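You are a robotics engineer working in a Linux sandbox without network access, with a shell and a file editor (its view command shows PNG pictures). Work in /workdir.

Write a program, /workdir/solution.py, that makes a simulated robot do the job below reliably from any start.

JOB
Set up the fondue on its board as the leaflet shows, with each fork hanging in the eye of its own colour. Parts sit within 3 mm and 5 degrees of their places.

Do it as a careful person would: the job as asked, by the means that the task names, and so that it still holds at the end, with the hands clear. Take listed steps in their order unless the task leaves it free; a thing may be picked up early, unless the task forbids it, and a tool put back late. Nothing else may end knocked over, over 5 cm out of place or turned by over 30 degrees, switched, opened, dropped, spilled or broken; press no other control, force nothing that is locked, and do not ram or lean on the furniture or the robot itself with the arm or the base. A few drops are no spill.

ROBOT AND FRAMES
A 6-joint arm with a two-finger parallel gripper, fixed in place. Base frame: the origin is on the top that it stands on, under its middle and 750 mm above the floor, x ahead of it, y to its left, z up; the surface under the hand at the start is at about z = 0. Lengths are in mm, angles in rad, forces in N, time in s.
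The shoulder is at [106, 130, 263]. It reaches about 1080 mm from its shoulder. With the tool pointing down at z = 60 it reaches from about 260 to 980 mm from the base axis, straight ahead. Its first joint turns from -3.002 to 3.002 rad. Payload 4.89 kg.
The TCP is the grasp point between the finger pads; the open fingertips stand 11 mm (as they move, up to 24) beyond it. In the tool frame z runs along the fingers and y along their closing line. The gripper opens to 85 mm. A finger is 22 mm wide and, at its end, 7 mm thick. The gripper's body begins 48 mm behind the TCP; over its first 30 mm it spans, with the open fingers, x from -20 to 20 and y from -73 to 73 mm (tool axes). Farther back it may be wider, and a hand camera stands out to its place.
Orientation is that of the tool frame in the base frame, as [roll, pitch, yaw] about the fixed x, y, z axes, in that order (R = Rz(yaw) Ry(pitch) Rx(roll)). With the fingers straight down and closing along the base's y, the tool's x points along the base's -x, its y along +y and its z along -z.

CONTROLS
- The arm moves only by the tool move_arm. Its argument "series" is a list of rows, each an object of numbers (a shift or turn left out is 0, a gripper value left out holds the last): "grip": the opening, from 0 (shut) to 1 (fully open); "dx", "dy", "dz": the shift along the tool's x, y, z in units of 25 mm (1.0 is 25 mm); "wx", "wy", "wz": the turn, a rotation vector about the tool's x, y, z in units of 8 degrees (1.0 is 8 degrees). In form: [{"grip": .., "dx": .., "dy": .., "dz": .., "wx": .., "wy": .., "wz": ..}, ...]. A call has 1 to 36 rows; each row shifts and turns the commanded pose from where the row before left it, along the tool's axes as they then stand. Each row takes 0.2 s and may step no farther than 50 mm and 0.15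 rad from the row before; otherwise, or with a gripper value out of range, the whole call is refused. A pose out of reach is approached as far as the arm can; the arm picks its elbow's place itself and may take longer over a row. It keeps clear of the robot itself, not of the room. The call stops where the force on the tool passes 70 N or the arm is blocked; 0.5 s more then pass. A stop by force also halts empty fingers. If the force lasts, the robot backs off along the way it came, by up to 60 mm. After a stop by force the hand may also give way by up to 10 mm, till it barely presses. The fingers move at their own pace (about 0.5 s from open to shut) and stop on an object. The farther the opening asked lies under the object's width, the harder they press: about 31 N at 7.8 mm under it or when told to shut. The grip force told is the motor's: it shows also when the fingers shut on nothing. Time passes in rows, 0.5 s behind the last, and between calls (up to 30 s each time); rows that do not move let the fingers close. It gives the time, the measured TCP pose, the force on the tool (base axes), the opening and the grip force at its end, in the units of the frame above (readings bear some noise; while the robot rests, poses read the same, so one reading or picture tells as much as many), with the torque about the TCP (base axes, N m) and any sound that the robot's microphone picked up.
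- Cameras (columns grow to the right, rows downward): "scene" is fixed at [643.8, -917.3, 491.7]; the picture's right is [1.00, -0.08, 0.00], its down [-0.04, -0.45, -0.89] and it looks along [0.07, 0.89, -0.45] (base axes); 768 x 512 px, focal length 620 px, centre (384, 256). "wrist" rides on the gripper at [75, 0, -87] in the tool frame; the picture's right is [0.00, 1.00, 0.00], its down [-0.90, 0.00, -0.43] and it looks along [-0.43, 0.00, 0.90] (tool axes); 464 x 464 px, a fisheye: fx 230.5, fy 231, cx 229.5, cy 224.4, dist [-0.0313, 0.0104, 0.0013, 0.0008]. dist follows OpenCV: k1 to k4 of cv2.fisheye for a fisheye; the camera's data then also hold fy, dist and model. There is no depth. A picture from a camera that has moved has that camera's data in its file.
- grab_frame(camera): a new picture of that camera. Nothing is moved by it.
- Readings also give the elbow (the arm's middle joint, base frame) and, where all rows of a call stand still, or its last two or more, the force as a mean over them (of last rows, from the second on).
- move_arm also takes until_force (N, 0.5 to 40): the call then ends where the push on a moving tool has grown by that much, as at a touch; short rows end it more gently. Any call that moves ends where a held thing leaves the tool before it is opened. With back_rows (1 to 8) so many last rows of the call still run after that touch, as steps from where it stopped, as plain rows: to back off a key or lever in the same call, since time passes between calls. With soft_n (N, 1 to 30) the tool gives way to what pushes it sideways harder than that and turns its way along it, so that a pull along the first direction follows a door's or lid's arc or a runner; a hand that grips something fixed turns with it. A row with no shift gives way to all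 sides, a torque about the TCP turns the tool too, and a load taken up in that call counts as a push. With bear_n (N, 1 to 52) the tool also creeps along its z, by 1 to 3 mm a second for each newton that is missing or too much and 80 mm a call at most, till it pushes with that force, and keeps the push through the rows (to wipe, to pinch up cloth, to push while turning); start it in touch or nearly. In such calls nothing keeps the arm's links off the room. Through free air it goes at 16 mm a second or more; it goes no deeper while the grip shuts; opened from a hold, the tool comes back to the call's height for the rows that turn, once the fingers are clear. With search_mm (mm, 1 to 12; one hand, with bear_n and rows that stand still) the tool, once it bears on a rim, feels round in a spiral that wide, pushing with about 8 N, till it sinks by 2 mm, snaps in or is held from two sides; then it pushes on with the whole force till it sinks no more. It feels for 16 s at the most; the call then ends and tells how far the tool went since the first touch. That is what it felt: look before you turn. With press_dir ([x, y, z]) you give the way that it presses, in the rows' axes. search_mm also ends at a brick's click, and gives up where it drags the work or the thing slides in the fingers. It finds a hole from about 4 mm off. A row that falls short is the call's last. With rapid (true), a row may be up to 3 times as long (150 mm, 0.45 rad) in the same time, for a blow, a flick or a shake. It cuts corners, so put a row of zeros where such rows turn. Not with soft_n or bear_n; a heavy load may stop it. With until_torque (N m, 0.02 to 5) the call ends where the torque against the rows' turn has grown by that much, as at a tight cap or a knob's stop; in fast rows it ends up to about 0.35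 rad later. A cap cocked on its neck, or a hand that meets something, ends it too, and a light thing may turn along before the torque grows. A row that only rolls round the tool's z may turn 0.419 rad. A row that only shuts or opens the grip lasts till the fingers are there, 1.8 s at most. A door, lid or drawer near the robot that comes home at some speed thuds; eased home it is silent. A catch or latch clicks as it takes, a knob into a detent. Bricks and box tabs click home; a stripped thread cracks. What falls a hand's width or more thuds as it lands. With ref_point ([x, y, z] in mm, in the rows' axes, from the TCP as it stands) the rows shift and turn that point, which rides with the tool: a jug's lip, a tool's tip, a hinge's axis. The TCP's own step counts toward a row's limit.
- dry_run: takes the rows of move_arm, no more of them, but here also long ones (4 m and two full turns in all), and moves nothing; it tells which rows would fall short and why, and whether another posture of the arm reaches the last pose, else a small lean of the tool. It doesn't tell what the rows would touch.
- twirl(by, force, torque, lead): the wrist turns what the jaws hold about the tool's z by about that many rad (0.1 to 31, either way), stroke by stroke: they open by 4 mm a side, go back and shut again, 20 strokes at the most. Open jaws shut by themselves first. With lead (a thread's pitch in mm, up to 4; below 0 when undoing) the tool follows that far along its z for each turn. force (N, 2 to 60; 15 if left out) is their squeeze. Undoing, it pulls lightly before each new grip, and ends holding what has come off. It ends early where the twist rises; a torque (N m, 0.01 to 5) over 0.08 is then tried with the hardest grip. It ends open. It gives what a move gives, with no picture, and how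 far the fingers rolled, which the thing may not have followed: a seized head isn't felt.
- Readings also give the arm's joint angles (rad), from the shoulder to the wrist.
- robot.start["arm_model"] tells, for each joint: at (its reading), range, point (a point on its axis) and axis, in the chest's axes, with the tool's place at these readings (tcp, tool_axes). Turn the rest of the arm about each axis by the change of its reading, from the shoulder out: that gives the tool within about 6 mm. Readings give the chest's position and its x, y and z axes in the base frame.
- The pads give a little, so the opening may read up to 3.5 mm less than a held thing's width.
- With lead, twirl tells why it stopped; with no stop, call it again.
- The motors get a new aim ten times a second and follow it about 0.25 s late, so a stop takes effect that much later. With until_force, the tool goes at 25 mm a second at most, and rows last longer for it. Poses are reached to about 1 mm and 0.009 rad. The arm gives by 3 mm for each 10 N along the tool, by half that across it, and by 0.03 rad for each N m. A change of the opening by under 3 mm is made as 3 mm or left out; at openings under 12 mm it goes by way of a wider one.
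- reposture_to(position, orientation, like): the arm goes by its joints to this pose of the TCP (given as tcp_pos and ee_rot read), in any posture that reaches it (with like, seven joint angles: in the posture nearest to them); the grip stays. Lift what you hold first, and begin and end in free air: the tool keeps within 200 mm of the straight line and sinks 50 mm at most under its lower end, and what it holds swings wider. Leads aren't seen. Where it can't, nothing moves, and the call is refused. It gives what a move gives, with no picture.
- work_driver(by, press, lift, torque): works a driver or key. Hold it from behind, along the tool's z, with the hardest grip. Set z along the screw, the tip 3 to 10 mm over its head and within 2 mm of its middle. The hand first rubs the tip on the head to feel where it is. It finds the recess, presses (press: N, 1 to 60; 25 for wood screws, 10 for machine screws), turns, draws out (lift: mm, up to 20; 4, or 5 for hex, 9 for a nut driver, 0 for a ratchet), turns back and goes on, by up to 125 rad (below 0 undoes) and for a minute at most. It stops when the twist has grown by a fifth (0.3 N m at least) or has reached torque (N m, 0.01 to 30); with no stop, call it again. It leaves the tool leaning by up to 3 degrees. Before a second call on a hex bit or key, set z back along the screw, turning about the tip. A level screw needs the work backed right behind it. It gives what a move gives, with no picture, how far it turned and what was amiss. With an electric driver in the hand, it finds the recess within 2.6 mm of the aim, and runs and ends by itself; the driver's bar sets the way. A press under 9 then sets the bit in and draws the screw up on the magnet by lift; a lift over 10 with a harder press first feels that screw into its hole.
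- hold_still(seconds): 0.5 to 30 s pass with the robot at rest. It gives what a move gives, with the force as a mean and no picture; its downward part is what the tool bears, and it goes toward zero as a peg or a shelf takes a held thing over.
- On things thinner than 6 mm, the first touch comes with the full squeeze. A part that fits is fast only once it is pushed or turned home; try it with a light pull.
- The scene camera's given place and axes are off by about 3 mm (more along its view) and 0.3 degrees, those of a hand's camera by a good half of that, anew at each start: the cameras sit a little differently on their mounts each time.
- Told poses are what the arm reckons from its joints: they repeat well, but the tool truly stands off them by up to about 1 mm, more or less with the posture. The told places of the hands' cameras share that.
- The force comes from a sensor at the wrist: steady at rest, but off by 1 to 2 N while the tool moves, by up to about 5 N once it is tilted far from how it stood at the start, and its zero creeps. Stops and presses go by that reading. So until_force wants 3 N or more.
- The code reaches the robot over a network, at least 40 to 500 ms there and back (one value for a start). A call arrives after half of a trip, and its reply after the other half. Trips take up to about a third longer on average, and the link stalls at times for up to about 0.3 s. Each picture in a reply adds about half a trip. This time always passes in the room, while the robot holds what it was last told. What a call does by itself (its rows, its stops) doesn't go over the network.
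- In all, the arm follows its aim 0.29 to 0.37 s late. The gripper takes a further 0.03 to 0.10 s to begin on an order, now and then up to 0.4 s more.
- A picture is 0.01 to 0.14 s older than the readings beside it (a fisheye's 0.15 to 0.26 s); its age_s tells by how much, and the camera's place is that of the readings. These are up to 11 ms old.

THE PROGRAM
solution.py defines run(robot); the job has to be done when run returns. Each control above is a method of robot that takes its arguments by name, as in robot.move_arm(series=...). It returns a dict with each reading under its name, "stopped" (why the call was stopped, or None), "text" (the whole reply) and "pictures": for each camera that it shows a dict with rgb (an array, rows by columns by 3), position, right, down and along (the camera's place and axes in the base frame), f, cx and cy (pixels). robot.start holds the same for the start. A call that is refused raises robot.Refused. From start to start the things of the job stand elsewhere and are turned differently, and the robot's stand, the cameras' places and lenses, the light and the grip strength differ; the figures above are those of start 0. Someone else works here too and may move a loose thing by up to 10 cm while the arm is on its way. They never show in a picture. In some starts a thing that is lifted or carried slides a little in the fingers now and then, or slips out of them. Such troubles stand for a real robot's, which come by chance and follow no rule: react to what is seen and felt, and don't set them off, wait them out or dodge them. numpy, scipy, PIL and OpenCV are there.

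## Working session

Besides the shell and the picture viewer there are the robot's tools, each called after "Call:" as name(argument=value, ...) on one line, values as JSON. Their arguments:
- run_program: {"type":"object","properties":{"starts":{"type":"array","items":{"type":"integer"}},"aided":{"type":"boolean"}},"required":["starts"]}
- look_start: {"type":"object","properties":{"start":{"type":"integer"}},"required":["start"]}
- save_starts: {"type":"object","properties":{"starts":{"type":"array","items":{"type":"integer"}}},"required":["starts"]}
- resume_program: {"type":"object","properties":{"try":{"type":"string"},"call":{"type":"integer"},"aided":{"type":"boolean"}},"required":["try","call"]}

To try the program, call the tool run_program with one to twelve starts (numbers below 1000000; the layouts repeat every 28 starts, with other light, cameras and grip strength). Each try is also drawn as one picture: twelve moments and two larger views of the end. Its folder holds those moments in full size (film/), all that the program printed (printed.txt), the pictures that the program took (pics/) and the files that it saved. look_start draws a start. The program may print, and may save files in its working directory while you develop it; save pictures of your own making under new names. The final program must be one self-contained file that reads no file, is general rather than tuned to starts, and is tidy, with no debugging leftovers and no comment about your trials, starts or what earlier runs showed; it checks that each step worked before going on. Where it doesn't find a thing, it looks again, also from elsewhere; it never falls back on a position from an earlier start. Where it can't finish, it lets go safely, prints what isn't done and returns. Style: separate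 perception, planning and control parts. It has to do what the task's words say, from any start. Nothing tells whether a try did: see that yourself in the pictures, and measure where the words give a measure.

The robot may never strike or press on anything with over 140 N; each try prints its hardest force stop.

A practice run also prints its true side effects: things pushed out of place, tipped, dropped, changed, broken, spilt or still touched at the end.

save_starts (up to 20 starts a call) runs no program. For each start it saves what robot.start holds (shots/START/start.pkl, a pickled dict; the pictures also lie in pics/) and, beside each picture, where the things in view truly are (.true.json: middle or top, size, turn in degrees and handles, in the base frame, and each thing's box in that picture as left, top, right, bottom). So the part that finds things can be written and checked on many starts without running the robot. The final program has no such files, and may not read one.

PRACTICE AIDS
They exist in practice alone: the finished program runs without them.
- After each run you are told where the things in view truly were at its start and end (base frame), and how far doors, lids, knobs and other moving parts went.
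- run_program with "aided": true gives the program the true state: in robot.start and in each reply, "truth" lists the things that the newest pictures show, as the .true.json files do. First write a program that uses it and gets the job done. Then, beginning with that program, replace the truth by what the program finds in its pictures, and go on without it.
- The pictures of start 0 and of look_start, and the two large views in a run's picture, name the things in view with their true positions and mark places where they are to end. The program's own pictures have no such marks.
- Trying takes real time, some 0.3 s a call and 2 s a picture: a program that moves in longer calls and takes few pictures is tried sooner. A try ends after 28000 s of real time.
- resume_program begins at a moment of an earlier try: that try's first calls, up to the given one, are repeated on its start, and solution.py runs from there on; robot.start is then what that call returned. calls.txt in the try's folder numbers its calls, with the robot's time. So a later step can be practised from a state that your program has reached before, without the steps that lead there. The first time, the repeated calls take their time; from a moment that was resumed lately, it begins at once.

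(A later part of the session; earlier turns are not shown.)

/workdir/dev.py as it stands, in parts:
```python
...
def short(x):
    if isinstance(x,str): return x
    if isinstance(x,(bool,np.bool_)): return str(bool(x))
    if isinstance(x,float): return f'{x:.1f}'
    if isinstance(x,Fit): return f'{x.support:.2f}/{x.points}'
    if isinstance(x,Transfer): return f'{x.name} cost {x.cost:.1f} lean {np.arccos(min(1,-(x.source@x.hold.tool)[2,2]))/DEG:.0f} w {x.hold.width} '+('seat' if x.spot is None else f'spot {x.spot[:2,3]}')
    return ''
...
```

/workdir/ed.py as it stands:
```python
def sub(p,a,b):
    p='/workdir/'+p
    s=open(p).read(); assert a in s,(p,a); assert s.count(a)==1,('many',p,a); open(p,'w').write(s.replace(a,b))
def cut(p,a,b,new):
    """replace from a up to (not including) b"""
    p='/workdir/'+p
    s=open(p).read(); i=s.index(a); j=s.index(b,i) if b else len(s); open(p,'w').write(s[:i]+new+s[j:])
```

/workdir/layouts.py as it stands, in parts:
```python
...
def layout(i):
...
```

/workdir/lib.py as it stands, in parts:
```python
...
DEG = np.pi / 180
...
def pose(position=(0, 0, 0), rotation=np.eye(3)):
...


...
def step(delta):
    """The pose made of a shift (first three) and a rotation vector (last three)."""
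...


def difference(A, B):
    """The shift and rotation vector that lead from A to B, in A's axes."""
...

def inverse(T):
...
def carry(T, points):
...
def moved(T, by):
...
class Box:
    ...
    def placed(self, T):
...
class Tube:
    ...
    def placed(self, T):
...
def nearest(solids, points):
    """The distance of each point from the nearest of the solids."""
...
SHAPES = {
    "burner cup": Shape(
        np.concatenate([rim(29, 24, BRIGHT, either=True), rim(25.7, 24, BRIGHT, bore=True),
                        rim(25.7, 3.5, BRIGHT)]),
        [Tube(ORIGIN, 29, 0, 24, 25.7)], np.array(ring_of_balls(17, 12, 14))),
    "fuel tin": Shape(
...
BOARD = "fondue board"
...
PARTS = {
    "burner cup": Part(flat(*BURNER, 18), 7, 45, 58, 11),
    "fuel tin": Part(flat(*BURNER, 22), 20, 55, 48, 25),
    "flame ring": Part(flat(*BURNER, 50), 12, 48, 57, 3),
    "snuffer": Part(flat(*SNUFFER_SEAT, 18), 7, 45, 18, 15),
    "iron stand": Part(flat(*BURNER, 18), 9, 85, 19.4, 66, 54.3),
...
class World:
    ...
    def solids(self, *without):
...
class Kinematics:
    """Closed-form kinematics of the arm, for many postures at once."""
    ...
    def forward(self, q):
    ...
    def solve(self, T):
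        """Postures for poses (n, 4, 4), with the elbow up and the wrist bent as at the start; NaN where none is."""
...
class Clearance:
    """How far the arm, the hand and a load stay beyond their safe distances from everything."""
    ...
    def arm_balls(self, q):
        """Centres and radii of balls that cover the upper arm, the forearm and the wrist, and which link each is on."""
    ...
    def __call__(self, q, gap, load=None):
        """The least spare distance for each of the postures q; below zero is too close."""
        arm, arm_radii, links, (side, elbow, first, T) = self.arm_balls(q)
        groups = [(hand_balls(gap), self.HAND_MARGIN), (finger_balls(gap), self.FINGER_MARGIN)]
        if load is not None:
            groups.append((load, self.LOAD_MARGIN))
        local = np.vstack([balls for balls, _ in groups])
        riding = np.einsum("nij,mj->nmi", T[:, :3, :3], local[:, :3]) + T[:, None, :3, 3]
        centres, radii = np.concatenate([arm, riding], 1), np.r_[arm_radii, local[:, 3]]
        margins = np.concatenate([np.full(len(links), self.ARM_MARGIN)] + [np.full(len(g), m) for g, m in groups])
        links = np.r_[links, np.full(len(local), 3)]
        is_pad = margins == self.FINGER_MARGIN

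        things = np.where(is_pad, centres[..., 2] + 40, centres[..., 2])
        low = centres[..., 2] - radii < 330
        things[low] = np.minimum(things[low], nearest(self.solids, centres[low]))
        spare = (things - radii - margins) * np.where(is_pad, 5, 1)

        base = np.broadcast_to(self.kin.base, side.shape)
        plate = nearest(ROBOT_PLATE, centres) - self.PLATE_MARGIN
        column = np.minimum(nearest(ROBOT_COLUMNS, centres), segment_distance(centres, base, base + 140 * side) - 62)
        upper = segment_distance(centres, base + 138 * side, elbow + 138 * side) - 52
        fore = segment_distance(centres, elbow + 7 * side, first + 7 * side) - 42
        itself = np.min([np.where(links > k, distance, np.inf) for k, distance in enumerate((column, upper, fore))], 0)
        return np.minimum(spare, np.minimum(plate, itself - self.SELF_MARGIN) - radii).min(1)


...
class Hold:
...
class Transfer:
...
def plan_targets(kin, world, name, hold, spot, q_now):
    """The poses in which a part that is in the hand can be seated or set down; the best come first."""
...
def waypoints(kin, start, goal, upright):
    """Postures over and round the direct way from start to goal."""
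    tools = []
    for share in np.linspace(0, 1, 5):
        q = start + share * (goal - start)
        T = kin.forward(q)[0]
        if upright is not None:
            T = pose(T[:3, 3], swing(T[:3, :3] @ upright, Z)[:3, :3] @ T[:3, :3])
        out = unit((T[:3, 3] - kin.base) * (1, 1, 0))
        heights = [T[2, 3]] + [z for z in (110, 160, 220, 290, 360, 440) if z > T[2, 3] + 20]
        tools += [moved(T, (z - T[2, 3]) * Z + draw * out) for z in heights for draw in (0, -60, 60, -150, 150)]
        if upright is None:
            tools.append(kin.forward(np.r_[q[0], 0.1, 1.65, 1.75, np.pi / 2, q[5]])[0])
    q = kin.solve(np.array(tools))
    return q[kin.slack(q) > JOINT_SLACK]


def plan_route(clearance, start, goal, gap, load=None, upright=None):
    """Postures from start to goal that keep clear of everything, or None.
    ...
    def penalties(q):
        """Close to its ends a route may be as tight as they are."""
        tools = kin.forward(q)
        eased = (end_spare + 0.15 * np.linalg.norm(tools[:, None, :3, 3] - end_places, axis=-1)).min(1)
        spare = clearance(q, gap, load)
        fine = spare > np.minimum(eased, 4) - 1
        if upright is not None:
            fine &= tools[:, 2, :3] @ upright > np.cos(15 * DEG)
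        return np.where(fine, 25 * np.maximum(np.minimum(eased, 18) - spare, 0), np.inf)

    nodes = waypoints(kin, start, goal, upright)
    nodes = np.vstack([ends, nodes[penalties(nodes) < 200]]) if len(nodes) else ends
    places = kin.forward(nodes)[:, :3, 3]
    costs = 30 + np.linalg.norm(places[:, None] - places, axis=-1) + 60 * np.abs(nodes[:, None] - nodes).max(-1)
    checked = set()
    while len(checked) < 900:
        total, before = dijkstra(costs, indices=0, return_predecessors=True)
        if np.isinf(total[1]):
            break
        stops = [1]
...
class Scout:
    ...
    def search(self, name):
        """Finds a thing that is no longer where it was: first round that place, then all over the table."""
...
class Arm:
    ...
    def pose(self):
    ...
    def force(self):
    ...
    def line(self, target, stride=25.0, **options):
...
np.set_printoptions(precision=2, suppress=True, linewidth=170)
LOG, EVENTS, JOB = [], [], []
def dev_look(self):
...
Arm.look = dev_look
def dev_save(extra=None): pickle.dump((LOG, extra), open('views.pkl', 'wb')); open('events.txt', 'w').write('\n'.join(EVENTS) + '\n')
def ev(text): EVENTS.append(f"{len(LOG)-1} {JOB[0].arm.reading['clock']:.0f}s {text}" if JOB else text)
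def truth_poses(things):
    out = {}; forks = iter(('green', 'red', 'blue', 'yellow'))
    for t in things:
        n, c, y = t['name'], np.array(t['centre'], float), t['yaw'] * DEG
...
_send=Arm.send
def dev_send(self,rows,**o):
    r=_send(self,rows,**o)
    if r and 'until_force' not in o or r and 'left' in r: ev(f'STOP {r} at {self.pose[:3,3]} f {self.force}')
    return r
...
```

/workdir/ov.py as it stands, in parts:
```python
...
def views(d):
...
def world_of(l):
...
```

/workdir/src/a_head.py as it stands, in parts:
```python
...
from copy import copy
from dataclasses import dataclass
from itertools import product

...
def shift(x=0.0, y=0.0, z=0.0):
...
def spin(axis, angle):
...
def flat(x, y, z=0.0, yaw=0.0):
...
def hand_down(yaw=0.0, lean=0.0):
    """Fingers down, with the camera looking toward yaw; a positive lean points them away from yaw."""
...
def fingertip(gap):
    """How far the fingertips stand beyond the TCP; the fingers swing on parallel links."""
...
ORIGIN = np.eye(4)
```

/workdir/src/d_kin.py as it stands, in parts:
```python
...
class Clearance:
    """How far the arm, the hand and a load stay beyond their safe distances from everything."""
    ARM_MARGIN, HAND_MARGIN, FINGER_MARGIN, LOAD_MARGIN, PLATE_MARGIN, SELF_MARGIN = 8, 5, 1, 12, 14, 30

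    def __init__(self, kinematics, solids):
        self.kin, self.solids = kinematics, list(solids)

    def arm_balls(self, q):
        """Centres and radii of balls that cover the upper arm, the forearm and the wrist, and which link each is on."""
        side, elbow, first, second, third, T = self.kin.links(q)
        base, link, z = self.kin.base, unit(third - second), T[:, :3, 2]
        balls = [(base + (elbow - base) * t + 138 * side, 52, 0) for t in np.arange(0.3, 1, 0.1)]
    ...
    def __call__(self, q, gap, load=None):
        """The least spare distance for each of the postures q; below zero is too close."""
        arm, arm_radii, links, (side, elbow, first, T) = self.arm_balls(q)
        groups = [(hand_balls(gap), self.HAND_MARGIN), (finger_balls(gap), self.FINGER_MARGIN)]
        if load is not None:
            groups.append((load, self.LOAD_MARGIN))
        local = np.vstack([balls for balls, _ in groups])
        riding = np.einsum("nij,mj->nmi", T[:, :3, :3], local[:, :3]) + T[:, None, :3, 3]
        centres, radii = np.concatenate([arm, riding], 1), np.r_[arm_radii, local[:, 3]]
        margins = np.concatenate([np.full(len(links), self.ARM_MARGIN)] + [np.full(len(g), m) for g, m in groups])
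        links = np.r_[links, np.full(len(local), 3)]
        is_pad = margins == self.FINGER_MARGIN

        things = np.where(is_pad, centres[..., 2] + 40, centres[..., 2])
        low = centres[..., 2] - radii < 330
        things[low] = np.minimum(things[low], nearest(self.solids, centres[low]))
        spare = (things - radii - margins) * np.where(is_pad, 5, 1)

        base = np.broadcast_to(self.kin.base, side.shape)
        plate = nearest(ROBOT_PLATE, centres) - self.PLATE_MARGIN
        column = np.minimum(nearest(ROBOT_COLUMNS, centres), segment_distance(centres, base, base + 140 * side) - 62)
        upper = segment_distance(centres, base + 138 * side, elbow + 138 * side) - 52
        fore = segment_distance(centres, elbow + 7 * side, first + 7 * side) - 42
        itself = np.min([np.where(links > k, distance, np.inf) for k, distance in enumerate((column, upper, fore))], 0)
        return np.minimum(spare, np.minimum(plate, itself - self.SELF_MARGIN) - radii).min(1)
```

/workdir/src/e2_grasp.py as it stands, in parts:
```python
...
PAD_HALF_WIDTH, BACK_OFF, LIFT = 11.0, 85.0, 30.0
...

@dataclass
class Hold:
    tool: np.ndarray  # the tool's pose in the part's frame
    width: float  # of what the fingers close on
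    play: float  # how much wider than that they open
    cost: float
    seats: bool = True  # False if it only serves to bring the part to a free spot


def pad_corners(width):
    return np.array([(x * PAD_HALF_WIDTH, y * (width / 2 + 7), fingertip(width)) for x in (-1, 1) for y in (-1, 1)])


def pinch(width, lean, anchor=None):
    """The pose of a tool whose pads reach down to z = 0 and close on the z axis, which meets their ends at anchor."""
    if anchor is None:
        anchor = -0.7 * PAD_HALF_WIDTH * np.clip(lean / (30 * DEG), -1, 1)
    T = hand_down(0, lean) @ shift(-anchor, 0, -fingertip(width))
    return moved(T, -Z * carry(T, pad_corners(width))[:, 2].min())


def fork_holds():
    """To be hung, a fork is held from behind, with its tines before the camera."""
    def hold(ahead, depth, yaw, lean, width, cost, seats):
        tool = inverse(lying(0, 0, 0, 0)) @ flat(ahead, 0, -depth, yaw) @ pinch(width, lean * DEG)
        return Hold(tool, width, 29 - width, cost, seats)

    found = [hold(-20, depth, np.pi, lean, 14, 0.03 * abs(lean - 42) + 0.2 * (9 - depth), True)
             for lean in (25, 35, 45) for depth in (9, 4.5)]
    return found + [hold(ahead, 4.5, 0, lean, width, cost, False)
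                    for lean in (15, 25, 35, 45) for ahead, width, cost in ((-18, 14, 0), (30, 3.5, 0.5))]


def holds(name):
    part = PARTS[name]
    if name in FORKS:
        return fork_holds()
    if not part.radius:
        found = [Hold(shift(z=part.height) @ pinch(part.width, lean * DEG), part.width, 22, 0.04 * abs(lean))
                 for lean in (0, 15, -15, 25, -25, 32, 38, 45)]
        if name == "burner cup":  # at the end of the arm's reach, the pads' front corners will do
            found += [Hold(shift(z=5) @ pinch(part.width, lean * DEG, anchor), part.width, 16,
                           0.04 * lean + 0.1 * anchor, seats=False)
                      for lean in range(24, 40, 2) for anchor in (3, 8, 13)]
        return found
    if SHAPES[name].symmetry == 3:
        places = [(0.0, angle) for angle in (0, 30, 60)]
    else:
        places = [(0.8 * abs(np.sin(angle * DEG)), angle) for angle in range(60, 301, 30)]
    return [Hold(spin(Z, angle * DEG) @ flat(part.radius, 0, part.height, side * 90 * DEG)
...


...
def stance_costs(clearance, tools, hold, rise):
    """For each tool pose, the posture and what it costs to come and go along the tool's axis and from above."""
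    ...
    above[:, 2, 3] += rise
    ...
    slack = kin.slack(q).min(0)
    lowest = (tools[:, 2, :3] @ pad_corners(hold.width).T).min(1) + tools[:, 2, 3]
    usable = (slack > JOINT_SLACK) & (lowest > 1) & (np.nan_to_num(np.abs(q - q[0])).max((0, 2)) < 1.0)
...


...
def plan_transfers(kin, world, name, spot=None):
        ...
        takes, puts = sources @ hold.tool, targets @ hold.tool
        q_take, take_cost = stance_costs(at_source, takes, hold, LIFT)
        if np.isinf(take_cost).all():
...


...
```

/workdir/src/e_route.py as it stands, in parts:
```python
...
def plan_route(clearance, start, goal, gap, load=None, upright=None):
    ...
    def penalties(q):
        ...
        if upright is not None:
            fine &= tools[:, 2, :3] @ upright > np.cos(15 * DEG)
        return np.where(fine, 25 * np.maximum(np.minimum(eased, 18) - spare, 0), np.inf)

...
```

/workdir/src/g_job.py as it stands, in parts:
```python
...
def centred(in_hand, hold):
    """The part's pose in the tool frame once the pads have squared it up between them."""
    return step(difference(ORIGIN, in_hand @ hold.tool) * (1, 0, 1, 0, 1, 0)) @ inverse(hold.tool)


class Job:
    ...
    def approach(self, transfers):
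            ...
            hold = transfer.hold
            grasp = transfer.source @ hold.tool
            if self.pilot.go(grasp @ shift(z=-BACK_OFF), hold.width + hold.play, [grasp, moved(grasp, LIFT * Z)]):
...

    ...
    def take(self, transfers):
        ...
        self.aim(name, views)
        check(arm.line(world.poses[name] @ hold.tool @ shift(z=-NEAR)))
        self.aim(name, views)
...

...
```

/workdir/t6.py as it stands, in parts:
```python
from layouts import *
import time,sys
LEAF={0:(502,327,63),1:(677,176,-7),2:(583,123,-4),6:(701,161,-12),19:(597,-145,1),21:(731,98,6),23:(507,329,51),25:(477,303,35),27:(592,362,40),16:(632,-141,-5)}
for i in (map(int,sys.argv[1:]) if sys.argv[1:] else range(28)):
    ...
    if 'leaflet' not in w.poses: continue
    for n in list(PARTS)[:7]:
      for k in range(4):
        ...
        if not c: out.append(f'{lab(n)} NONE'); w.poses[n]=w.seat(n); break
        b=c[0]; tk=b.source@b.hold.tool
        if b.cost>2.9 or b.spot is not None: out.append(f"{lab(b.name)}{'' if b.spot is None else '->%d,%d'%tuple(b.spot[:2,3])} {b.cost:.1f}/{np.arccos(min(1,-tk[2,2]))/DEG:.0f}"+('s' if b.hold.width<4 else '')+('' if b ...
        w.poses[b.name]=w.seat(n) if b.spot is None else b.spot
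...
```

```bash
cd /workdir && python - <<'E'
from ed import *
sub('src/d_kin.py','''        return np.minimum(spare, np.minimum(plate, itself - self.SELF_MARGIN) - radii).min(1)''','''        itself -= np.where(margins == self.LOAD_MARGIN, self.LOAD_MARGIN, self.SELF_MARGIN)
        return np.minimum(spare, np.minimum(plate, itself) - radii).min(1)''')
sub('src/e_route.py','''        tools += [moved(T, (z - T[2, 3]) * Z + draw * out) for z in heights for draw in (0, -60, 60, -150, 150)]
''','''        draws = [d * out for d in (0, -60, 60, -150, 150)]
        if share in (0, 1):
            draws += [-30 * out, 30 * out, 70 * np.cross(Z, out), 70 * np.cross(out, Z)]
        tools += [moved(T, (z - T[2, 3]) * Z + draw) for z in heights for draw in draws]
''')
sub('src/e_route.py','spare > np.minimum(eased, 4) - 1','spare > np.minimum(eased, 1) - 2')
sub('src/e_route.py','25 * np.maximum(np.minimum(eased, 18) - spare, 0)','2 * np.maximum(np.minimum(eased, 18) - spare, 0) ** 2')
sub('src/e_route.py','nodes[penalties(nodes) < 200]','nodes[np.isfinite(penalties(nodes))]')
sub('dev.py','''    r=_send(self,rows,**o)
''','''    want=self.pose
    for w in rows: want=want@step(np.array([w.get(k,0) for k in ('dx','dy','dz','wx','wy','wz')])*np.r_[[25]*3,[8*DEG]*3])
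    r=_send(self,rows,**o); d=difference(want,self.pose)
    SENDS.append(f"{len(LOG)-1} {self.reading['clock']:.1f} n{len(rows)} p{self.pose[:3,3].round(1)} off{(self.pose-want)[:3,3].round(1)} {np.linalg.norm(d[3:])/DEG:.1f} f{self.force.round(1)} t{self.reading['wrist_torque']} gap {self.gap} {self.reading['finger_force']} {r or ''}")
''')
sub('dev.py','LOG, EVENTS, JOB = [], [], []','LOG, EVENTS, JOB, SENDS = [], [], [], []')
sub('dev.py',"open('events.txt', 'w').write('\\n'.join(EVENTS) + '\\n')","open('events.txt', 'w').write('\\n'.join(EVENTS) + '\\n'); open('sends.txt', 'w').write('\\n'.join(SENDS) + '\\n')")
E
sh mk.sh; cp lib.py solution.py; cat > t19.py <<'E'
from ov import *
from layouts import layout
import time
L,V=views('013_start30'); l=L[-1]; w=world_of(l); kin=Kinematics(layout(2)[0])
q=kin.solve(l['tool'])[0]; own=SHAPES['pot lid'].balls
b=np.column_stack([carry(l['in_hand'],own[:,:3]),own[:,3]]); cl=Clearance(kin,w.solids('pot lid'))
bb=np.vstack([b,b-14*np.r_[l['in_hand'][:3,2],0]])
h=Hold(inverse(l['in_hand']),25.5,22,0)
for T in plan_targets(kin,w,'pot lid',h,None,q)[:2]:
    t=time.time(); p=plan_route(cl,q,kin.solve(moved(T,42*Z)@h.tool)[0],25,bb,l['in_hand'][:3,2])
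    print(time.time()-t, None if p is None else (kin.forward(p)[::4,:3,3].round().tolist(),cl(p,25,bb).min()))
E
python t19.py
```

```text
1.9572370052337646 ([[211.0, -87.0, 79.0], [239.0, -105.0, 86.0], [245.0, -115.0, 121.0], [249.0, -121.0, 160.0], [249.0, -121.0, 202.0], [245.0, -114.0, 246.0], [237.0, -102.0, 290.0], [286.0, -124.0, 289.0], [340.0, -140.0, 279.0], [399.0, -146.0, 260.0]], np.float64(-5.517787394372107))
1.969869613647461 ([[211.0, -87.0, 79.0], [239.0, -105.0, 86.0], [245.0, -115.0, 121.0], [249.0, -121.0, 160.0], [249.0, -121.0, 202.0], [245.0, -114.0, 246.0], [237.0, -102.0, 290.0], [286.0, -123.0, 289.0], [341.0, -139.0, 278.0], [399.0, -146.0, 259.0]], np.float64(-5.517787394372107))
```

Call:
run_program(starts=[47,34,55,44], aided=true)

```text
start 47: the program ran to its end; ended at 865 s after 497 calls; force stops 0; side effects: fondue board is still touched; picture: runs/014_start47/film.png
truly, at the start (base frame, mm): fondue board middle [486.0, -430.0, 68.0], turned -12.0 degrees; burner cup middle [964.0, -511.0, 12.0], turned 93.0 degrees; fuel tin middle [364.0, -628.0, 20.0], turned 45.0 degrees; flame ring middle [452.0, -628.0, 8.0], turned 103.0 degrees; snuffer middle [568.0, -623.0, 16.0], turned 10.0 degrees; iron stand middle [762.0, -612.0, 43.0], turned 45.0 degrees; fondue pot middle [806.0, -421.0, 36.0], turned 87.0 degrees; pot lid middle [210.0, -339.0, 20.0], turned -19.0 degrees; fondue fork middle [149.0, -615.0, 20.0], turned -80.0 degrees; fondue fork middle [143.0, -580.0, 20.0], turned -80.0 degrees; fondue fork middle [137.0, -544.0, 20.0], turned -80.0 degrees; fondue fork middle [131.0, -509.0, 20.0], turned -80.0 degrees; leaflet middle [597.0, -145.0, 133.0], turned 1.0 degrees
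truly, at the end (base frame, mm): fondue board middle [480.0, -424.0, 67.0], turned -12.0 degrees; burner cup middle [964.0, -511.0, 12.0], turned 93.0 degrees; fuel tin middle [364.0, -628.0, 20.0], turned 45.0 degrees; flame ring middle [452.0, -628.0, 8.0], turned 103.0 degrees; snuffer middle [568.0, -623.0, 16.0], turned 10.0 degrees; iron stand middle [762.0, -612.0, 43.0], turned 45.0 degrees; fondue pot middle [806.0, -421.0, 36.0], turned 87.0 degrees; pot lid middle [210.0, -339.0, 20.0], turned -19.0 degrees; fondue fork middle [149.0, -615.0, 20.0], turned -80.0 degrees; fondue fork middle [143.0, -580.0, 20.0], turned -80.0 degrees; fondue fork middle [137.0, -544.0, 20.0], turned -80.0 degrees; fondue fork middle [131.0, -509.0, 20.0], turned -80.0 degrees
Not done: the burner cup can't be brought to its place
44 burner cup: stopped in row 2: the arm was blocked (forearm on something outside); the commanded pose is now the measured one | 49 burner cup: stopped in row 2: the arm was blocked (forearm on something outside); the commanded pose is now the measured one | 69 burner cup: stopped in row 2: the arm was blocked (forearm on something outside); the commanded pose is now the measured one | 74 burner cup: stopped in row 2: the arm was blocked (forearm on something outside); the commanded pose is now the measured one | 78 burner cup: stopped in row 2: the arm was blocked (forearm on something outside); the commanded pose is now the measured one | 83 burner cup: stopped in row 2: the arm was blocked (forearm on something outside); the commanded pose is now the measured one | 103 burner cup: stopped in row 10: the arm was blocked (forearm on something outside); the commanded pose is now the mea

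start 34: the program ran to its end; ended at 902 s after 492 calls; force stops 0; side effects: none; picture: runs/014_start34/film.png
truly, at the start (base frame, mm): fondue board middle [516.0, -116.0, 68.0], turned 11.0 degrees; burner cup middle [954.0, -262.0, 12.0], turned -150.0 degrees; fuel tin middle [478.0, -304.0, 20.0], turned 66.0 degrees; flame ring middle [347.0, -313.0, 8.0], turned -93.0 degrees; snuffer middle [658.0, -312.0, 16.0], turned -174.0 degrees; iron stand middle [802.0, -337.0, 43.0], turned 78.0 degrees; fondue pot middle [874.0, -81.0, 36.0], turned 82.0 degrees; pot lid middle [220.0, -73.0, 20.0], turned 13.0 degrees; fondue fork middle [176.0, -345.0, 20.0], turned -102.0 degrees; fondue fork middle [184.0, -309.0, 20.0], turned -102.0 degrees; fondue fork middle [191.0, -274.0, 20.0], turned -102.0 degrees; fondue fork middle [199.0, -239.0, 20.0], turned -102.0 degrees; fork rest middle [185.0, -291.0, 12.0], turned 168.0 degrees
truly, at the end (base frame, mm): fondue board middle [516.0, -116.0, 68.0], turned 11.0 degrees; burner cup middle [458.0, -128.0, 30.0], turned 179.0 degrees; fuel tin middle [458.0, -128.0, 42.0], turned 82.0 degrees; flame ring middle [458.0, -128.0, 58.0], turned -64.0 degrees; snuffer middle [576.0, -156.0, 34.0], turned -172.0 degrees; iron stand middle [457.0, -128.0, 61.0], turned 130.0 degrees; fondue pot middle [463.0, -157.0, 133.0], turned 11.0 degrees; pot lid middle [457.0, -128.0, 182.0], turned 6.0 degrees; fondue fork middle [628.0, -75.0, 113.0], turned 53.0 degrees; fondue fork middle [642.0, -150.0, 113.0], turned 102.0 degrees; fondue fork middle [622.0, -39.0, 113.0], turned 43.0 degrees; fondue fork middle [636.0, -114.0, 113.0], turned 59.0 degrees; leaflet middle [701.0,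 161.0, 133.0], turned -12.0 degrees
70 red fork: it is not where it was

start 55: the program ran to its end; ended at 254 s after 156 calls; force stops 0; side effects: none; picture: runs/014_start55/film.png
truly, at the start (base frame, mm): fondue board middle [681.0, 42.0, 68.0], turned 40.0 degrees; burner cup middle [1083.0, 241.0, 12.0], turned -121.0 degrees; fuel tin middle [684.0, -194.0, 20.0], turned 126.0 degrees; flame ring middle [775.0, -111.0, 8.0], turned -81.0 degrees; snuffer middle [859.0, -3.0, 16.0], turned 97.0 degrees; iron stand middle [957.0, 135.0, 43.0], turned 169.0 degrees; fondue pot middle [856.0, 311.0, 36.0], turned 141.0 degrees; pot lid middle [442.0, -94.0, 20.0], turned 60.0 degrees; fondue fork middle [581.0, -309.0, 20.0], turned -45.0 degrees; fondue fork middle [555.0, -283.0, 20.0], turned -45.0 degrees; fondue fork middle [530.0, -258.0, 20.0], turned -45.0 degrees; fondue fork middle [504.0, -232.0, 20.0], turned -45.0 degrees; leaflet middle [593.0, 361.0, 133.0], turned 40.0 degrees; fork rest middle [541.0, -272.0, 12.0], turned -135.0 degrees
truly, at the end (base frame, mm): fondue board middle [681.0, 42.0, 68.0], turned 40.0 degrees; burner cup middle [1091.0, 246.0, 12.0], turned -120.0 degrees; fuel tin middle [684.0, -194.0, 20.0], turned 126.0 degrees; flame ring middle [775.0, -111.0, 8.0], turned -81.0 degrees; snuffer middle [859.0, -3.0, 16.0], turned 97.0 degrees; iron stand middle [352.0, 101.0, 43.0], turned 51.0 degrees; fondue pot middle [856.0, 311.0, 36.0], turned 141.0 degrees; pot lid middle [442.0, -94.0, 20.0], turned 60.0 degrees; fondue fork middle [581.0, -309.0, 20.0], turned -45.0 degrees; fondue fork middle [555.0, -283.0, 20.0], turned -45.0 degrees; fondue fork middle [530.0, -258.0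, 20.0], turned -45.0 degrees; fondue fork middle [504.0, -232.0, 20.0], turned -45.0 degrees; leaflet middle [593.0, 361.0, 133.0], turned 40.0 degrees
Not done: the burner cup can't be brought to its place
21 burner cup: the fingers missed it | 23 burner cup: no hold on it | 25 burner cup: no hold on it | 27 burner cup: no hold on it | 29 burner cup: no hold on it | 31 burner cup: no hold on it | 33 burner cup: no hold on it | 35 burner cup: no hold on it

start 44: the program ran to its end; ended at 540 s after 235 calls; force stops 0; side effects: fondue burner is still touched; picture: runs/014_start44/film.png
truly, at the start (base frame, mm): fondue board middle [477.0, -426.0, 68.0], turned -2.0 degrees; burner cup middle [950.0, -551.0, 12.0], turned -119.0 degrees; fuel tin middle [318.0, -612.0, 20.0], turned -178.0 degrees; flame ring middle [458.0, -603.0, 8.0], turned 84.0 degrees; snuffer middle [593.0, -635.0, 16.0], turned -81.0 degrees; iron stand middle [769.0, -574.0, 43.0], turned -100.0 degrees; fondue pot middle [801.0, -391.0, 36.0], turned 100.0 degrees; pot lid middle [203.0, -293.0, 20.0], turned -27.0 degrees; fondue fork middle [159.0, -610.0, 20.0], turned -98.0 degrees; fondue fork middle [164.0, -575.0, 20.0], turned -98.0 degrees; fondue fork middle [168.0, -539.0, 20.0], turned -98.0 degrees; fondue fork middle [173.0, -503.0, 20.0], turned -98.0 degrees; leaflet middle [635.0, -143.0, 133.0], turned -4.0 degrees
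truly, at the end (base frame, mm): fondue board middle [463.0, -413.0, 68.0], turned -1.0 degrees; burner cup middle [947.0, -550.0, 24.0], turned -121.0 degrees; fuel tin middle [318.0, -612.0, 20.0], turned -178.0 degrees; flame ring middle [458.0, -603.0, 8.0], turned 84.0 degrees; snuffer middle [593.0, -635.0, 16.0], turned -81.0 degrees; iron stand middle [769.0, -574.0, 43.0], turned -100.0 degrees; fondue pot middle [801.0, -391.0, 36.0], turned 100.0 degrees; pot lid middle [203.0, -293.0, 20.0], turned -27.0 degrees; fondue fork middle [159.0, -610.0, 20.0], turned -98.0 degrees; fondue fork middle [164.0, -575.0, 20.0], turned -98.0 degrees; fondue fork middle [168.0, -539.0, 20.0], turned -98.0 degrees; fondue fork middle [173.0, -503.0, 20.0], turned -98.0 degrees
Not done: the burner cup can't be brought to its place
16 burner cup: stopped in row 2: the arm was blocked (forearm on something outside); the commanded pose is now the measured one | 20 burner cup: stopped in row 2: the arm was blocked (forearm on something outside); the commanded pose is now the measured one | 24 burner cup: stopped in row 2: the arm was blocked (forearm on something outside); the commanded pose is now the measured one | 28 burner cup: stopped in row 2: the arm was blocked (forearm on something outside); the commanded pose is now the measured one | 32 burner cup: stopped in row 2: the arm was blocked (forearm on something outside); the commanded pose is now the measured one | 36 burner cup: stopped in row 2: the arm was blocked (forearm on something outside); the commanded pose is now the measured one | 40 burner cup: stopped in row 2: the arm was blocked (forearm on something outside); the commanded pose is now the measu
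```

```bash
cd /workdir && for s in 47 44; do grep -n -m2 -B4 "blocked" runs/014_start$s/sends.txt | cut -c1-150; grep -m3 "approach" runs/014_start$s/events.txt; done; echo; awk '$1>=19 && $1<=21' runs/014_start55/sends.txt | tail -8| cut -c1-150; grep -A8 "approach  burner" runs/014_start55/events.txt | head -12; echo; awk '$1>=16 && $1<=17' runs/014_start47/sends.txt | cut -c1-150 | head -14
```

```text
53-42 344.6 n35 p[ 904.4 -498.9   97.9] off[-1.7 -0.1 -2. ] 0.2 f[-3.8  0.7  0.7] t[-0.11, -0.36, 0.01] gap 80.5 0.1 
54-43 348.0 n3 p[ 932.8 -504.4   65.9] off[-0.6 -0.3 -0.1] 0.2 f[-4.1  0.3  1.7] t[-0.05, -0.34, 0.03] gap 80.5 0.2 
55-44 352.9 n10 p[ 960.1 -510.8   41.6] off[ 1.3 -1.4  8.7] 0.5 f[-3.4  0.9  0.6] t[-0.12, -0.32, -0.02] gap 80.5 0.0 
56-44 354.2 n2 p[ 960.8 -510.8   42.5] off[ 2.  -1.4  9.6] 0.8 f[-3.6  1.   0.7] t[-0.13, -0.33, -0.03] gap 80.5 0.0 
57:44 356.2 n2 p[ 964.3 -512.6   54.4] off[ 5.5 -3.2 21.5] 0.8 f[-3.8  0.5  0.4] t[-0.1, -0.38, 0.02] gap 80.5 0.1 stopped in row 2: the arm was block
--
62-47 393.6 n25 p[ 906.2 -497.6   99.4] off[ 0.2  0.  -0.4] 0.3 f[-3.7  0.1  0.9] t[-0.03, -0.35, 0.05] gap 80.5 0.1 
63-48 397.0 n3 p[ 932.5 -503.8   65.8] off[-0.7  0.2 -0.1] 0.2 f[-3.8  0.8  0.6] t[-0.13, -0.39, 0.01] gap 80.5 0.0 
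64-49 401.9 n10 p[ 960.8 -511.7   42.1] off[ 1.9 -2.2  9.3] 0.6 f[-3.7  0.8 -0.3] t[-0.13, -0.45, 0.0] gap 80.5 0.0 
65-49 403.3 n2 p[ 961.1 -509.8   42. ] off[ 2.2 -0.3  9.2] 0.9 f[-3.6  1.   0.7] t[-0.14, -0.34, -0.01] gap 80.5 0.1 
66:49 404.6 n2 p[ 960.2 -511.7   41.4] off[ 1.3 -2.2  8.6] 0.6 f[-3.4  0.6  0.8] t[-0.09, -0.31, 0.01] gap 80.5 0.0 stopped in row 2: the arm was bloc
42 345s approach  burner cup cost 3.6 lean 38 w 58 seat
47 394s approach  burner cup cost 3.5 lean 38 w 58 seat
67 522s approach  burner cup cost 3.2 lean 38 w 58 seat
16-13 94.7 n16 p[ 407.3 -341.6  202.8] off[-0.8 -0.5 -0.1] 0.4 f[ 0.5 -0.9 -0.4] t[0.14, 0.04, 0.0] gap 85.1 0.0 
17-14 114.3 n25 p[ 884.3 -528.3   94.3] off[ 0.5  1.9 -1.4] 0.2 f[ 1.  -2.  -0.6] t[0.25, 0.05, 0.15] gap 74.0 0.0 
18-15 117.4 n3 p[ 909.9 -538.1   61. ] off[-0.3 -0.   0.1] 0.2 f[ 1.3 -1.6 -0.3] t[0.21, 0.08, 0.11] gap 74.0 0.0 
19-16 121.9 n10 p[ 935.8 -548.    37.2] off[ 1.9 -2.3 10.1] 0.6 f[ 0.2 -2.1 -1.3] t[0.23, -0.11, 0.17] gap 74.0 0.1 
20:16 123.5 n2 p[ 936.8 -547.6   38.6] off[ 2.9 -1.9 11.5] 0.9 f[ 0.3 -2.1 -0.9] t[0.24, -0.09, 0.17] gap 74.0 0.0 stopped in row 2: the arm was block
--
24-18 164.5 n21 p[ 885.6 -530.    95.7] off[ 0.9 -0.4 -0. ] 0.1 f[ 1.8 -1.7 -0.4] t[0.23, 0.16, 0.1] gap 74.0 0.1 
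25-19 167.6 n3 p[ 910.1 -537.4   60.7] off[-0.3  0.7 -0.3] 0.1 f[ 0.8 -1.7  0.4] t[0.23, 0.11, 0.13] gap 74.0 0.0 
26-20 172.1 n10 p[ 936.  -547.6   37.3] off[ 2.2 -1.9 10.3] 0.7 f[ 0.4 -1.8 -0.2] t[0.22, 0.01, 0.15] gap 74.0 0.0 
27-20 173.3 n2 p[ 934.4 -549.1   37.1] off[ 0.6 -3.4 10.1] 0.8 f[ 1.3 -1.9 -0.5] t[0.24, 0.09, 0.12] gap 74.0 0.1 
28:20 174.3 n2 p[ 935.1 -549.    38.4] off[ 1.3 -3.3 11.4] 1.0 f[ 1.2 -1.9 -0.7] t[0.23, 0.04, 0.13] gap 74.0 0.1 stopped in row 2: the arm was blocke
14 114s approach  burner cup cost 4.8 lean 36 w 58 spot [ 475. -275.]
18 164s approach  burner cup cost 5.0 lean 36 w 58 spot [ 475. -275.]
22 215s approach  burner cup cost 5.0 lean 36 w 58 spot [ 475. -275.]

19 147.8 n20 p[1023.1  206.9   96.7] off[-0.9  2.9 -0.9] 0.5 f[-2.1 -1.9  0.3] t[0.17, -0.17, 0.06] gap 73.9 0.0 
20 150.8 n3 p[1044.6  218.6   61.5] off[ 0.4 -0.3 -0.5] 0.3 f[-1.5 -2.   0.6] t[0.19, -0.07, 0.11] gap 73.9 0.1 
21 155.3 n10 p[1064.3  231.4   27.8] off[-0.1  0.5  0.5] 0.4 f[-1.7 -1.7  0.1] t[0.17, -0.16, 0.07] gap 73.9 0.0 
21 157.0 n3 p[1064.4  231.3   28. ] off[ 0.1 -0.1  0.2] 0.1 f[-2.3 -1.8  1.8] t[0.23, -0.16, 0.07] gap 52.1 32.0 
21 160.4 n3 p[1064.3  231.2   28.1] off[-0.1 -0.1  0.1] 0.1 f[-1.9 -1.7  0.5] t[0.19, -0.18, 0.08] gap 66.4 0.2 
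21 163.0 n5 p[1043.7  219.7   62.1] off[-0.2  0.1 -0.8] 0.1 f[-1.5 -1.8 -0.1] t[0.2, -0.11, 0.07] gap 66.4 0.1 
21 170.0 n29 p[1020.7  170.   150. ] off[ 0.7 -0.9  0.8] 0.6 f[-1.  -1.4  0. ] t[0.15, -0.1, 0.02] gap 85.3 0.1 
19 148s approach  burner cup cost 5.2 lean 34 w 58 spot [525. 100.]
20 149s fit burner cup 0.72/158 err -0.2,-0.5,-0.0 tilt 0
20 149s fit burner cup 0.72/158 err -0.2,-0.5,-0.0 tilt 0
21 152s fit burner cup 0.69/333 err -0.0,-0.7,-0.2 tilt 0
21 152s fit burner cup 0.67/175 err -0.0,-0.7,-0.2 tilt 0
21 157s TROUBLE burner cup: the fingers missed it
23 176s search burner cup  err -0.4,-0.1,0.1 tilt 0
23 176s recover  
23 176s TROUBLE burner cup: no hold on it

16 115.9 n15 p[ 329.4 -609.5  147.3] off[-0.3  0.4 -0.7] 0.1 f[-0.8 -0.2  0.6] t[0.03, -0.12, -0.01] gap 85.0 0.2 
17 121.3 n11 p[ 366.2 -592.6  147.3] off[-0.2 -0.3 -0.7] 0.1 f[-0.6  0.3 -0.2] t[-0.04, -0.1, 0.0] gap 85.0 0.1 
```

View /workdir/runs/014_start44/film.png

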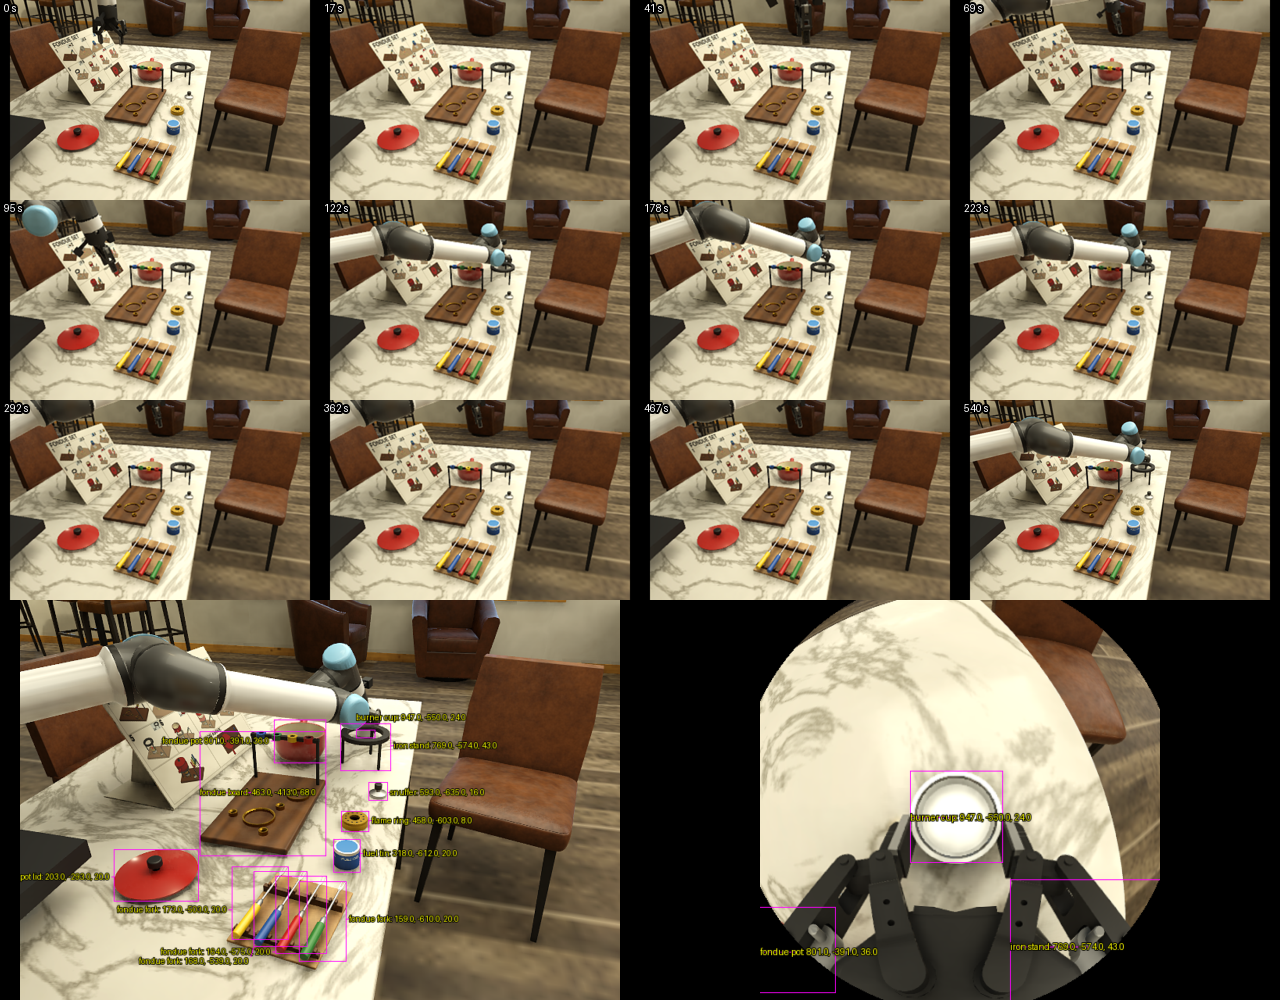

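```bash
cd /workdir && cat > t20.py <<'E'
from ov import *
from layouts import layout
import re
for st in (47,44):
    d=f'014_start{st}'; L,V=views(d); kin=Kinematics(layout(st%28)[0]); cl=Clearance(kin,[])
    S=open(f'runs/{d}/sends.txt').read().split('\n')
    for k,s in enumerate(S):
        if 'blocked' not in s: continue
        s=S[k-1]
        i=int(s.split()[0]); p=np.array(re.search(r'p\[([^\]]*)',s).group(1).split(),float)
        T=pose(p,L[i]['tool'][:3,:3]); q=kin.solve(T); c,r,links,(side,elbow,first,_)=cl.arm_balls(q)
        w=world_of(L[i]); B=[x.placed(w.poses[BOARD]) for x in w.shapes[BOARD].solids]
        t=np.linspace(0,1,101); line=elbow+(first-elbow)*t[:,None]+7*side
        dd=nearest(B,line); j=dd.argmin()
        eye=carry(w.poses[BOARD],np.column_stack([np.full(165,118),np.arange(-82,83),np.full(165,135)])); e=eye[np.linalg.norm(eye-line[j],axis=1).argmin()]
        oth={n:round(float((nearest([x.placed(w.poses[n]) for x in w.shapes[n].solids],c[0])-r).min())) for n in ('fondue pot','iron stand','leaflet')}
        print(st,i,p,f'axis dist {dd[j]:.0f} at t {t[j]:.2f} side {(e-line[j])@side[0]:.0f}',oth,'first z',first[0,2].round(),'elbow',elbow[0].round())
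E
python t20.py; grep -v "^1[0-4] \|^8 " runs/014_start47/events.txt | grep -v " fit " | head -20 | cut -c1-140
```

```text
47 44 [ 960.8 -510.8   42.5] axis dist 63 at t 0.84 side -13 {'fondue pot': 58, 'iron stand': 71, 'leaflet': 14} first z 178.0 elbow [ 380. -279.  282.]
47 49 [ 961.1 -509.8   42. ] axis dist 62 at t 0.84 side -13 {'fondue pot': 56, 'iron stand': 71, 'leaflet': 14} first z 176.0 elbow [ 381. -278.  283.]
47 69 [ 959.5 -509.2   40. ] axis dist 60 at t 0.85 side -15 {'fondue pot': 53, 'iron stand': 70, 'leaflet': 15} first z 174.0 elbow [ 380. -278.  287.]
47 74 [ 960.1 -510.2   40.1] axis dist 61 at t 0.85 side -15 {'fondue pot': 55, 'iron stand': 70, 'leaflet': 14} first z 175.0 elbow [ 380. -279.  283.]
47 78 [ 959.9 -510.3   39.4] axis dist 59 at t 0.85 side -14 {'fondue pot': 53, 'iron stand': 69, 'leaflet': 14} first z 173.0 elbow [ 380. -279.  284.]
47 83 [ 960.2 -509.9   39.1] axis dist 60 at t 0.85 side -15 {'fondue pot': 53, 'iron stand': 69, 'leaflet': 14} first z 173.0 elbow [ 380. -279.  282.]
47 102 [ 930.4 -502.6   65.5] axis dist 76 at t 1.00 side -24 {'fondue pot': 76, 'iron stand': 108, 'leaflet': 41} first z 200.0 elbow [ 368. -276.  361.]
47 107 [ 933.4 -504.1   65.9] axis dist 77 at t 0.99 side -24 {'fondue pot': 76, 'iron stand': 106, 'leaflet': 39} first z 200.0 elbow [ 369. -277.  356.]
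47 112 [ 959.3 -510.8   36.9] axis dist 57 at t 0.85 side -15 {'fondue pot': 51, 'iron stand': 67, 'leaflet': 14} first z 171.0 elbow [ 380. -279.  281.]
44 16 [ 935.8 -548.    37.2] axis dist 62 at t 0.88 side -18 {'fondue pot': 55, 'iron stand': 62, 'leaflet': 7} first z 179.0 elbow [ 371. -289.  282.]
44 20 [ 934.4 -549.1   37.1] axis dist 60 at t 0.88 side -18 {'fondue pot': 54, 'iron stand': 61, 'leaflet': 8} first z 178.0 elbow [ 371. -289.  285.]
44 24 [ 936.3 -548.1   37.9] axis dist 61 at t 0.88 side -18 {'fondue pot': 54, 'iron stand': 61, 'leaflet': 7} first z 178.0 elbow [ 371. -289.  283.]
44 28 [ 936.  -547.1   36.5] axis dist 60 at t 0.88 side -19 {'fondue pot': 53, 'iron stand': 61, 'leaflet': 7} first z 177.0 elbow [ 372. -288.  285.]
44 32 [ 934.8 -548.4   35.2] axis dist 58 at t 0.88 side -17 {'fondue pot': 52, 'iron stand': 59, 'leaflet': 8} first z 176.0 elbow [ 371. -289.  284.]
44 36 [ 934.7 -549.    35.3] axis dist 59 at t 0.88 side -18 {'fondue pot': 53, 'iron stand': 60, 'leaflet': 7} first z 177.0 elbow [ 371. -289.  283.]
44 40 [ 934.2 -547.7   32. ] axis dist 55 at t 0.88 side -17 {'fondue pot': 47, 'iron stand': 56, 'leaflet': 8} first z 172.0 elbow [ 371. -289.  285.]
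44 44 [ 934.  -547.5   31.3] axis dist 56 at t 0.88 side -18 {'fondue pot': 49, 'iron stand': 57, 'leaflet': 7} first z 173.0 elbow [ 371. -289.  284.]
16 109s identify blue fork True err -0.1,1.3,0.1 tilt 90
18 123s identify fuel tin True err 1.5,-0.8,0.1 tilt 0
20 136s identify flame ring False
24 163s identify snuffer True err -398.7,-109.8,0.5 tilt 0
26 178s identify burner cup True err 1.1,-0.0,0.1 tilt 0
34 230s identify flame ring True err 0.2,1.0,0.0 tilt 0
40 294s search leaflet  err 1.8,-1.4,0.0 tilt 0
40 294s DRY RUN refused
42 330s search leaflet  err 1.4,-1.6,0.0 tilt 0
42 330s move_leaflet  
42 345s approach  burner cup cost 3.6 lean 38 w 58 seat
44 356s STOP stopped in row 2: the arm was blocked (forearm on something outside); the commanded pose is now the measured one at [ 964.3 -51
44 356s TROUBLE burner cup: stopped in row 2: the arm was blocked (forearm on something outside); the commanded pose is now the measured one
47 380s search burner cup  err 1.1,-1.3,0.1 tilt 0
47 380s recover  
47 394s approach  burner cup cost 3.5 lean 38 w 58 seat
49 405s STOP stopped in row 2: the arm was blocked (forearm on something outside); the commanded pose is now the measured one at [ 960.2 -51
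49 405s TROUBLE burner cup: stopped in row 2: the arm was blocked (forearm on something outside); the commanded pose is now the measured one
67 509s search burner cup  err 3.3,-2.7,0.1 tilt 0
67 509s recover  
```

```bash
cd /workdir && python - <<'E'
from ed import *
sub('src/d_kin.py','''    ARM_MARGIN, HAND_MARGIN, FINGER_MARGIN, LOAD_MARGIN, PLATE_MARGIN, SELF_MARGIN = 8, 5, 1, 12, 14, 30
''','''    ARM_MARGINS = np.array([10, 26, 13])  # upper arm, forearm, wrist
    HAND_MARGIN, FINGER_MARGIN, LOAD_MARGIN, PLATE_MARGIN, SELF_MARGIN = 5, 1, 12, 14, 30
''')
sub('src/d_kin.py','[np.full(len(links), self.ARM_MARGIN)]','[self.ARM_MARGINS[links]]')
sub('src/d_kin.py','centres[..., 2] - radii < 330','centres[..., 2] - radii < 340')
cut('src/e2_grasp.py','@dataclass\nclass Hold','def pad_corners','''@dataclass
class Hold:
    tool: np.ndarray  # the tool's pose in the part's frame
    width: float  # of what the fingers close on
    play: float  # how much wider than that they open
    cost: float
    seats: bool = True  # False if it only serves to bring the part to a free spot
    tip_up: np.ndarray = field(default_factory=ORIGIN.copy)  # undoes how the part tips as the fingers close on it

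    @property
    def entry(self):
        """The tool's pose in the part's frame before the fingers close."""
        return self.tip_up @ self.tool


''')
sub('src/a_head.py','from dataclasses import dataclass\n','from dataclasses import dataclass, field\n')
cut('src/e2_grasp.py','def pinch(','def fork_holds','''def pinch(width, lean):
    """The pose of a tool whose pads reach down to z = 0 and close on the z axis."""
    T = hand_down(0, lean) @ shift(0.7 * PAD_HALF_WIDTH * np.clip(lean / (30 * DEG), -1, 1), 0, -fingertip(width))
    return moved(T, -Z * carry(T, pad_corners(width))[:, 2].min())


def far_cup_holds():
    """At the end of the arm's reach, slanted fingers take the cup by its near wall and tip it up."""
    pivot = shift(27.3, 0, 18.5)
    return [Hold(flat(26.3, 0, 12, side * 90 * DEG) @ pinch(6, 0), 6, 17, 1 + 0.05 * slant,
                 tip_up=pivot @ spin(Y, slant * DEG) @ inverse(pivot))
            for side in (-1, 1) for slant in (15, 22, 28, 33, 38)]


''')
cut('src/e2_grasp.py','''        if name == "burner cup":  # at the end''','    if SHAPES[name].symmetry == 3','''        return found + far_cup_holds() if name == "burner cup" else found
''')
sub('src/e2_grasp.py','''    lowest = (tools[:, 2, :3] @ pad_corners(hold.width).T).min(1) + tools[:, 2, 3]''','''    corners = np.vstack([pad_corners(hold.width), pad_corners(hold.width + hold.play)])
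    lowest = (tools[:, 2, :3] @ corners.T).min(1) + tools[:, 2, 3]''')
sub('src/e2_grasp.py','stance_costs(at_source, takes, hold, LIFT)','stance_costs(at_source, sources @ hold.entry, hold, LIFT)')
s=open('src/g_job.py').read()
s=s.replace('difference(ORIGIN, in_hand @ hold.tool)','difference(ORIGIN, in_hand @ hold.entry)').replace('transfer.source @ hold.tool','transfer.source @ hold.entry').replace('world.poses[name] @ hold.tool','world.poses[name] @ hold.entry')
open('src/g_job.py','w').write(s)
sub('src/e_route.py','''            fine &= tools[:, 2, :3] @ upright > np.cos(15 * DEG)''','''            fine &= tools[:, 2, :3] @ upright > min(np.cos(15 * DEG), kin.forward(start)[0, 2, :3] @ upright - 0.03)''')
sub('t6.py','tk=b.source@b.hold.tool','tk=b.source@b.hold.entry')
sub('t6.py',"('' if b.hold.seats else 'c')","('w' if b.hold.width==6 and 'cup' in n else '')")
sub('t6.py','16:(632,-141,-5)','16:(635,-143,-4)')
sub('t6.py','b.cost>2.9','(b.cost>2.9 or "cup" in n)')
sub('t6.py','list(PARTS)[:7]','list(PARTS)[:int(os.environ.get("N",11))]')
sub('t6.py','import time,sys','import time,sys,os')
sub('dev.py','x.source@x.hold.tool','x.source@x.hold.entry')
E
sh mk.sh; N=1 python t6.py
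```

```text
0 LEAF[ 30. -18.] inf 2.7 cup 2.7/28w 18s
1 cup 2.2/32 0s
2 cup 1.4/25 1s
4 cup 2.9/28w 0s
6 cup 0.9/15 1s
9 cup 2.7/28w 0s
10 cup 1.3/25 1s
11 cup 3.1/33w 0s
12 cup 1.3/25 1s
14 cup 0.9/15 1s
16 cup 5.0/33w 1s
17 cup 1.0/15 1s
18 cup 2.0/25 1s
19 LEAF[ 30. -18.] inf 2.8 cup 2.8/28w 11s
20 cup 1.9/32 1s
21 cup 1.3/25 1s
23 cup 4.8/28w 2s
24 cup 2.8/28w 0s
25 cup 3.2/28w 0s
27 cup 3.9/28w 2s
```

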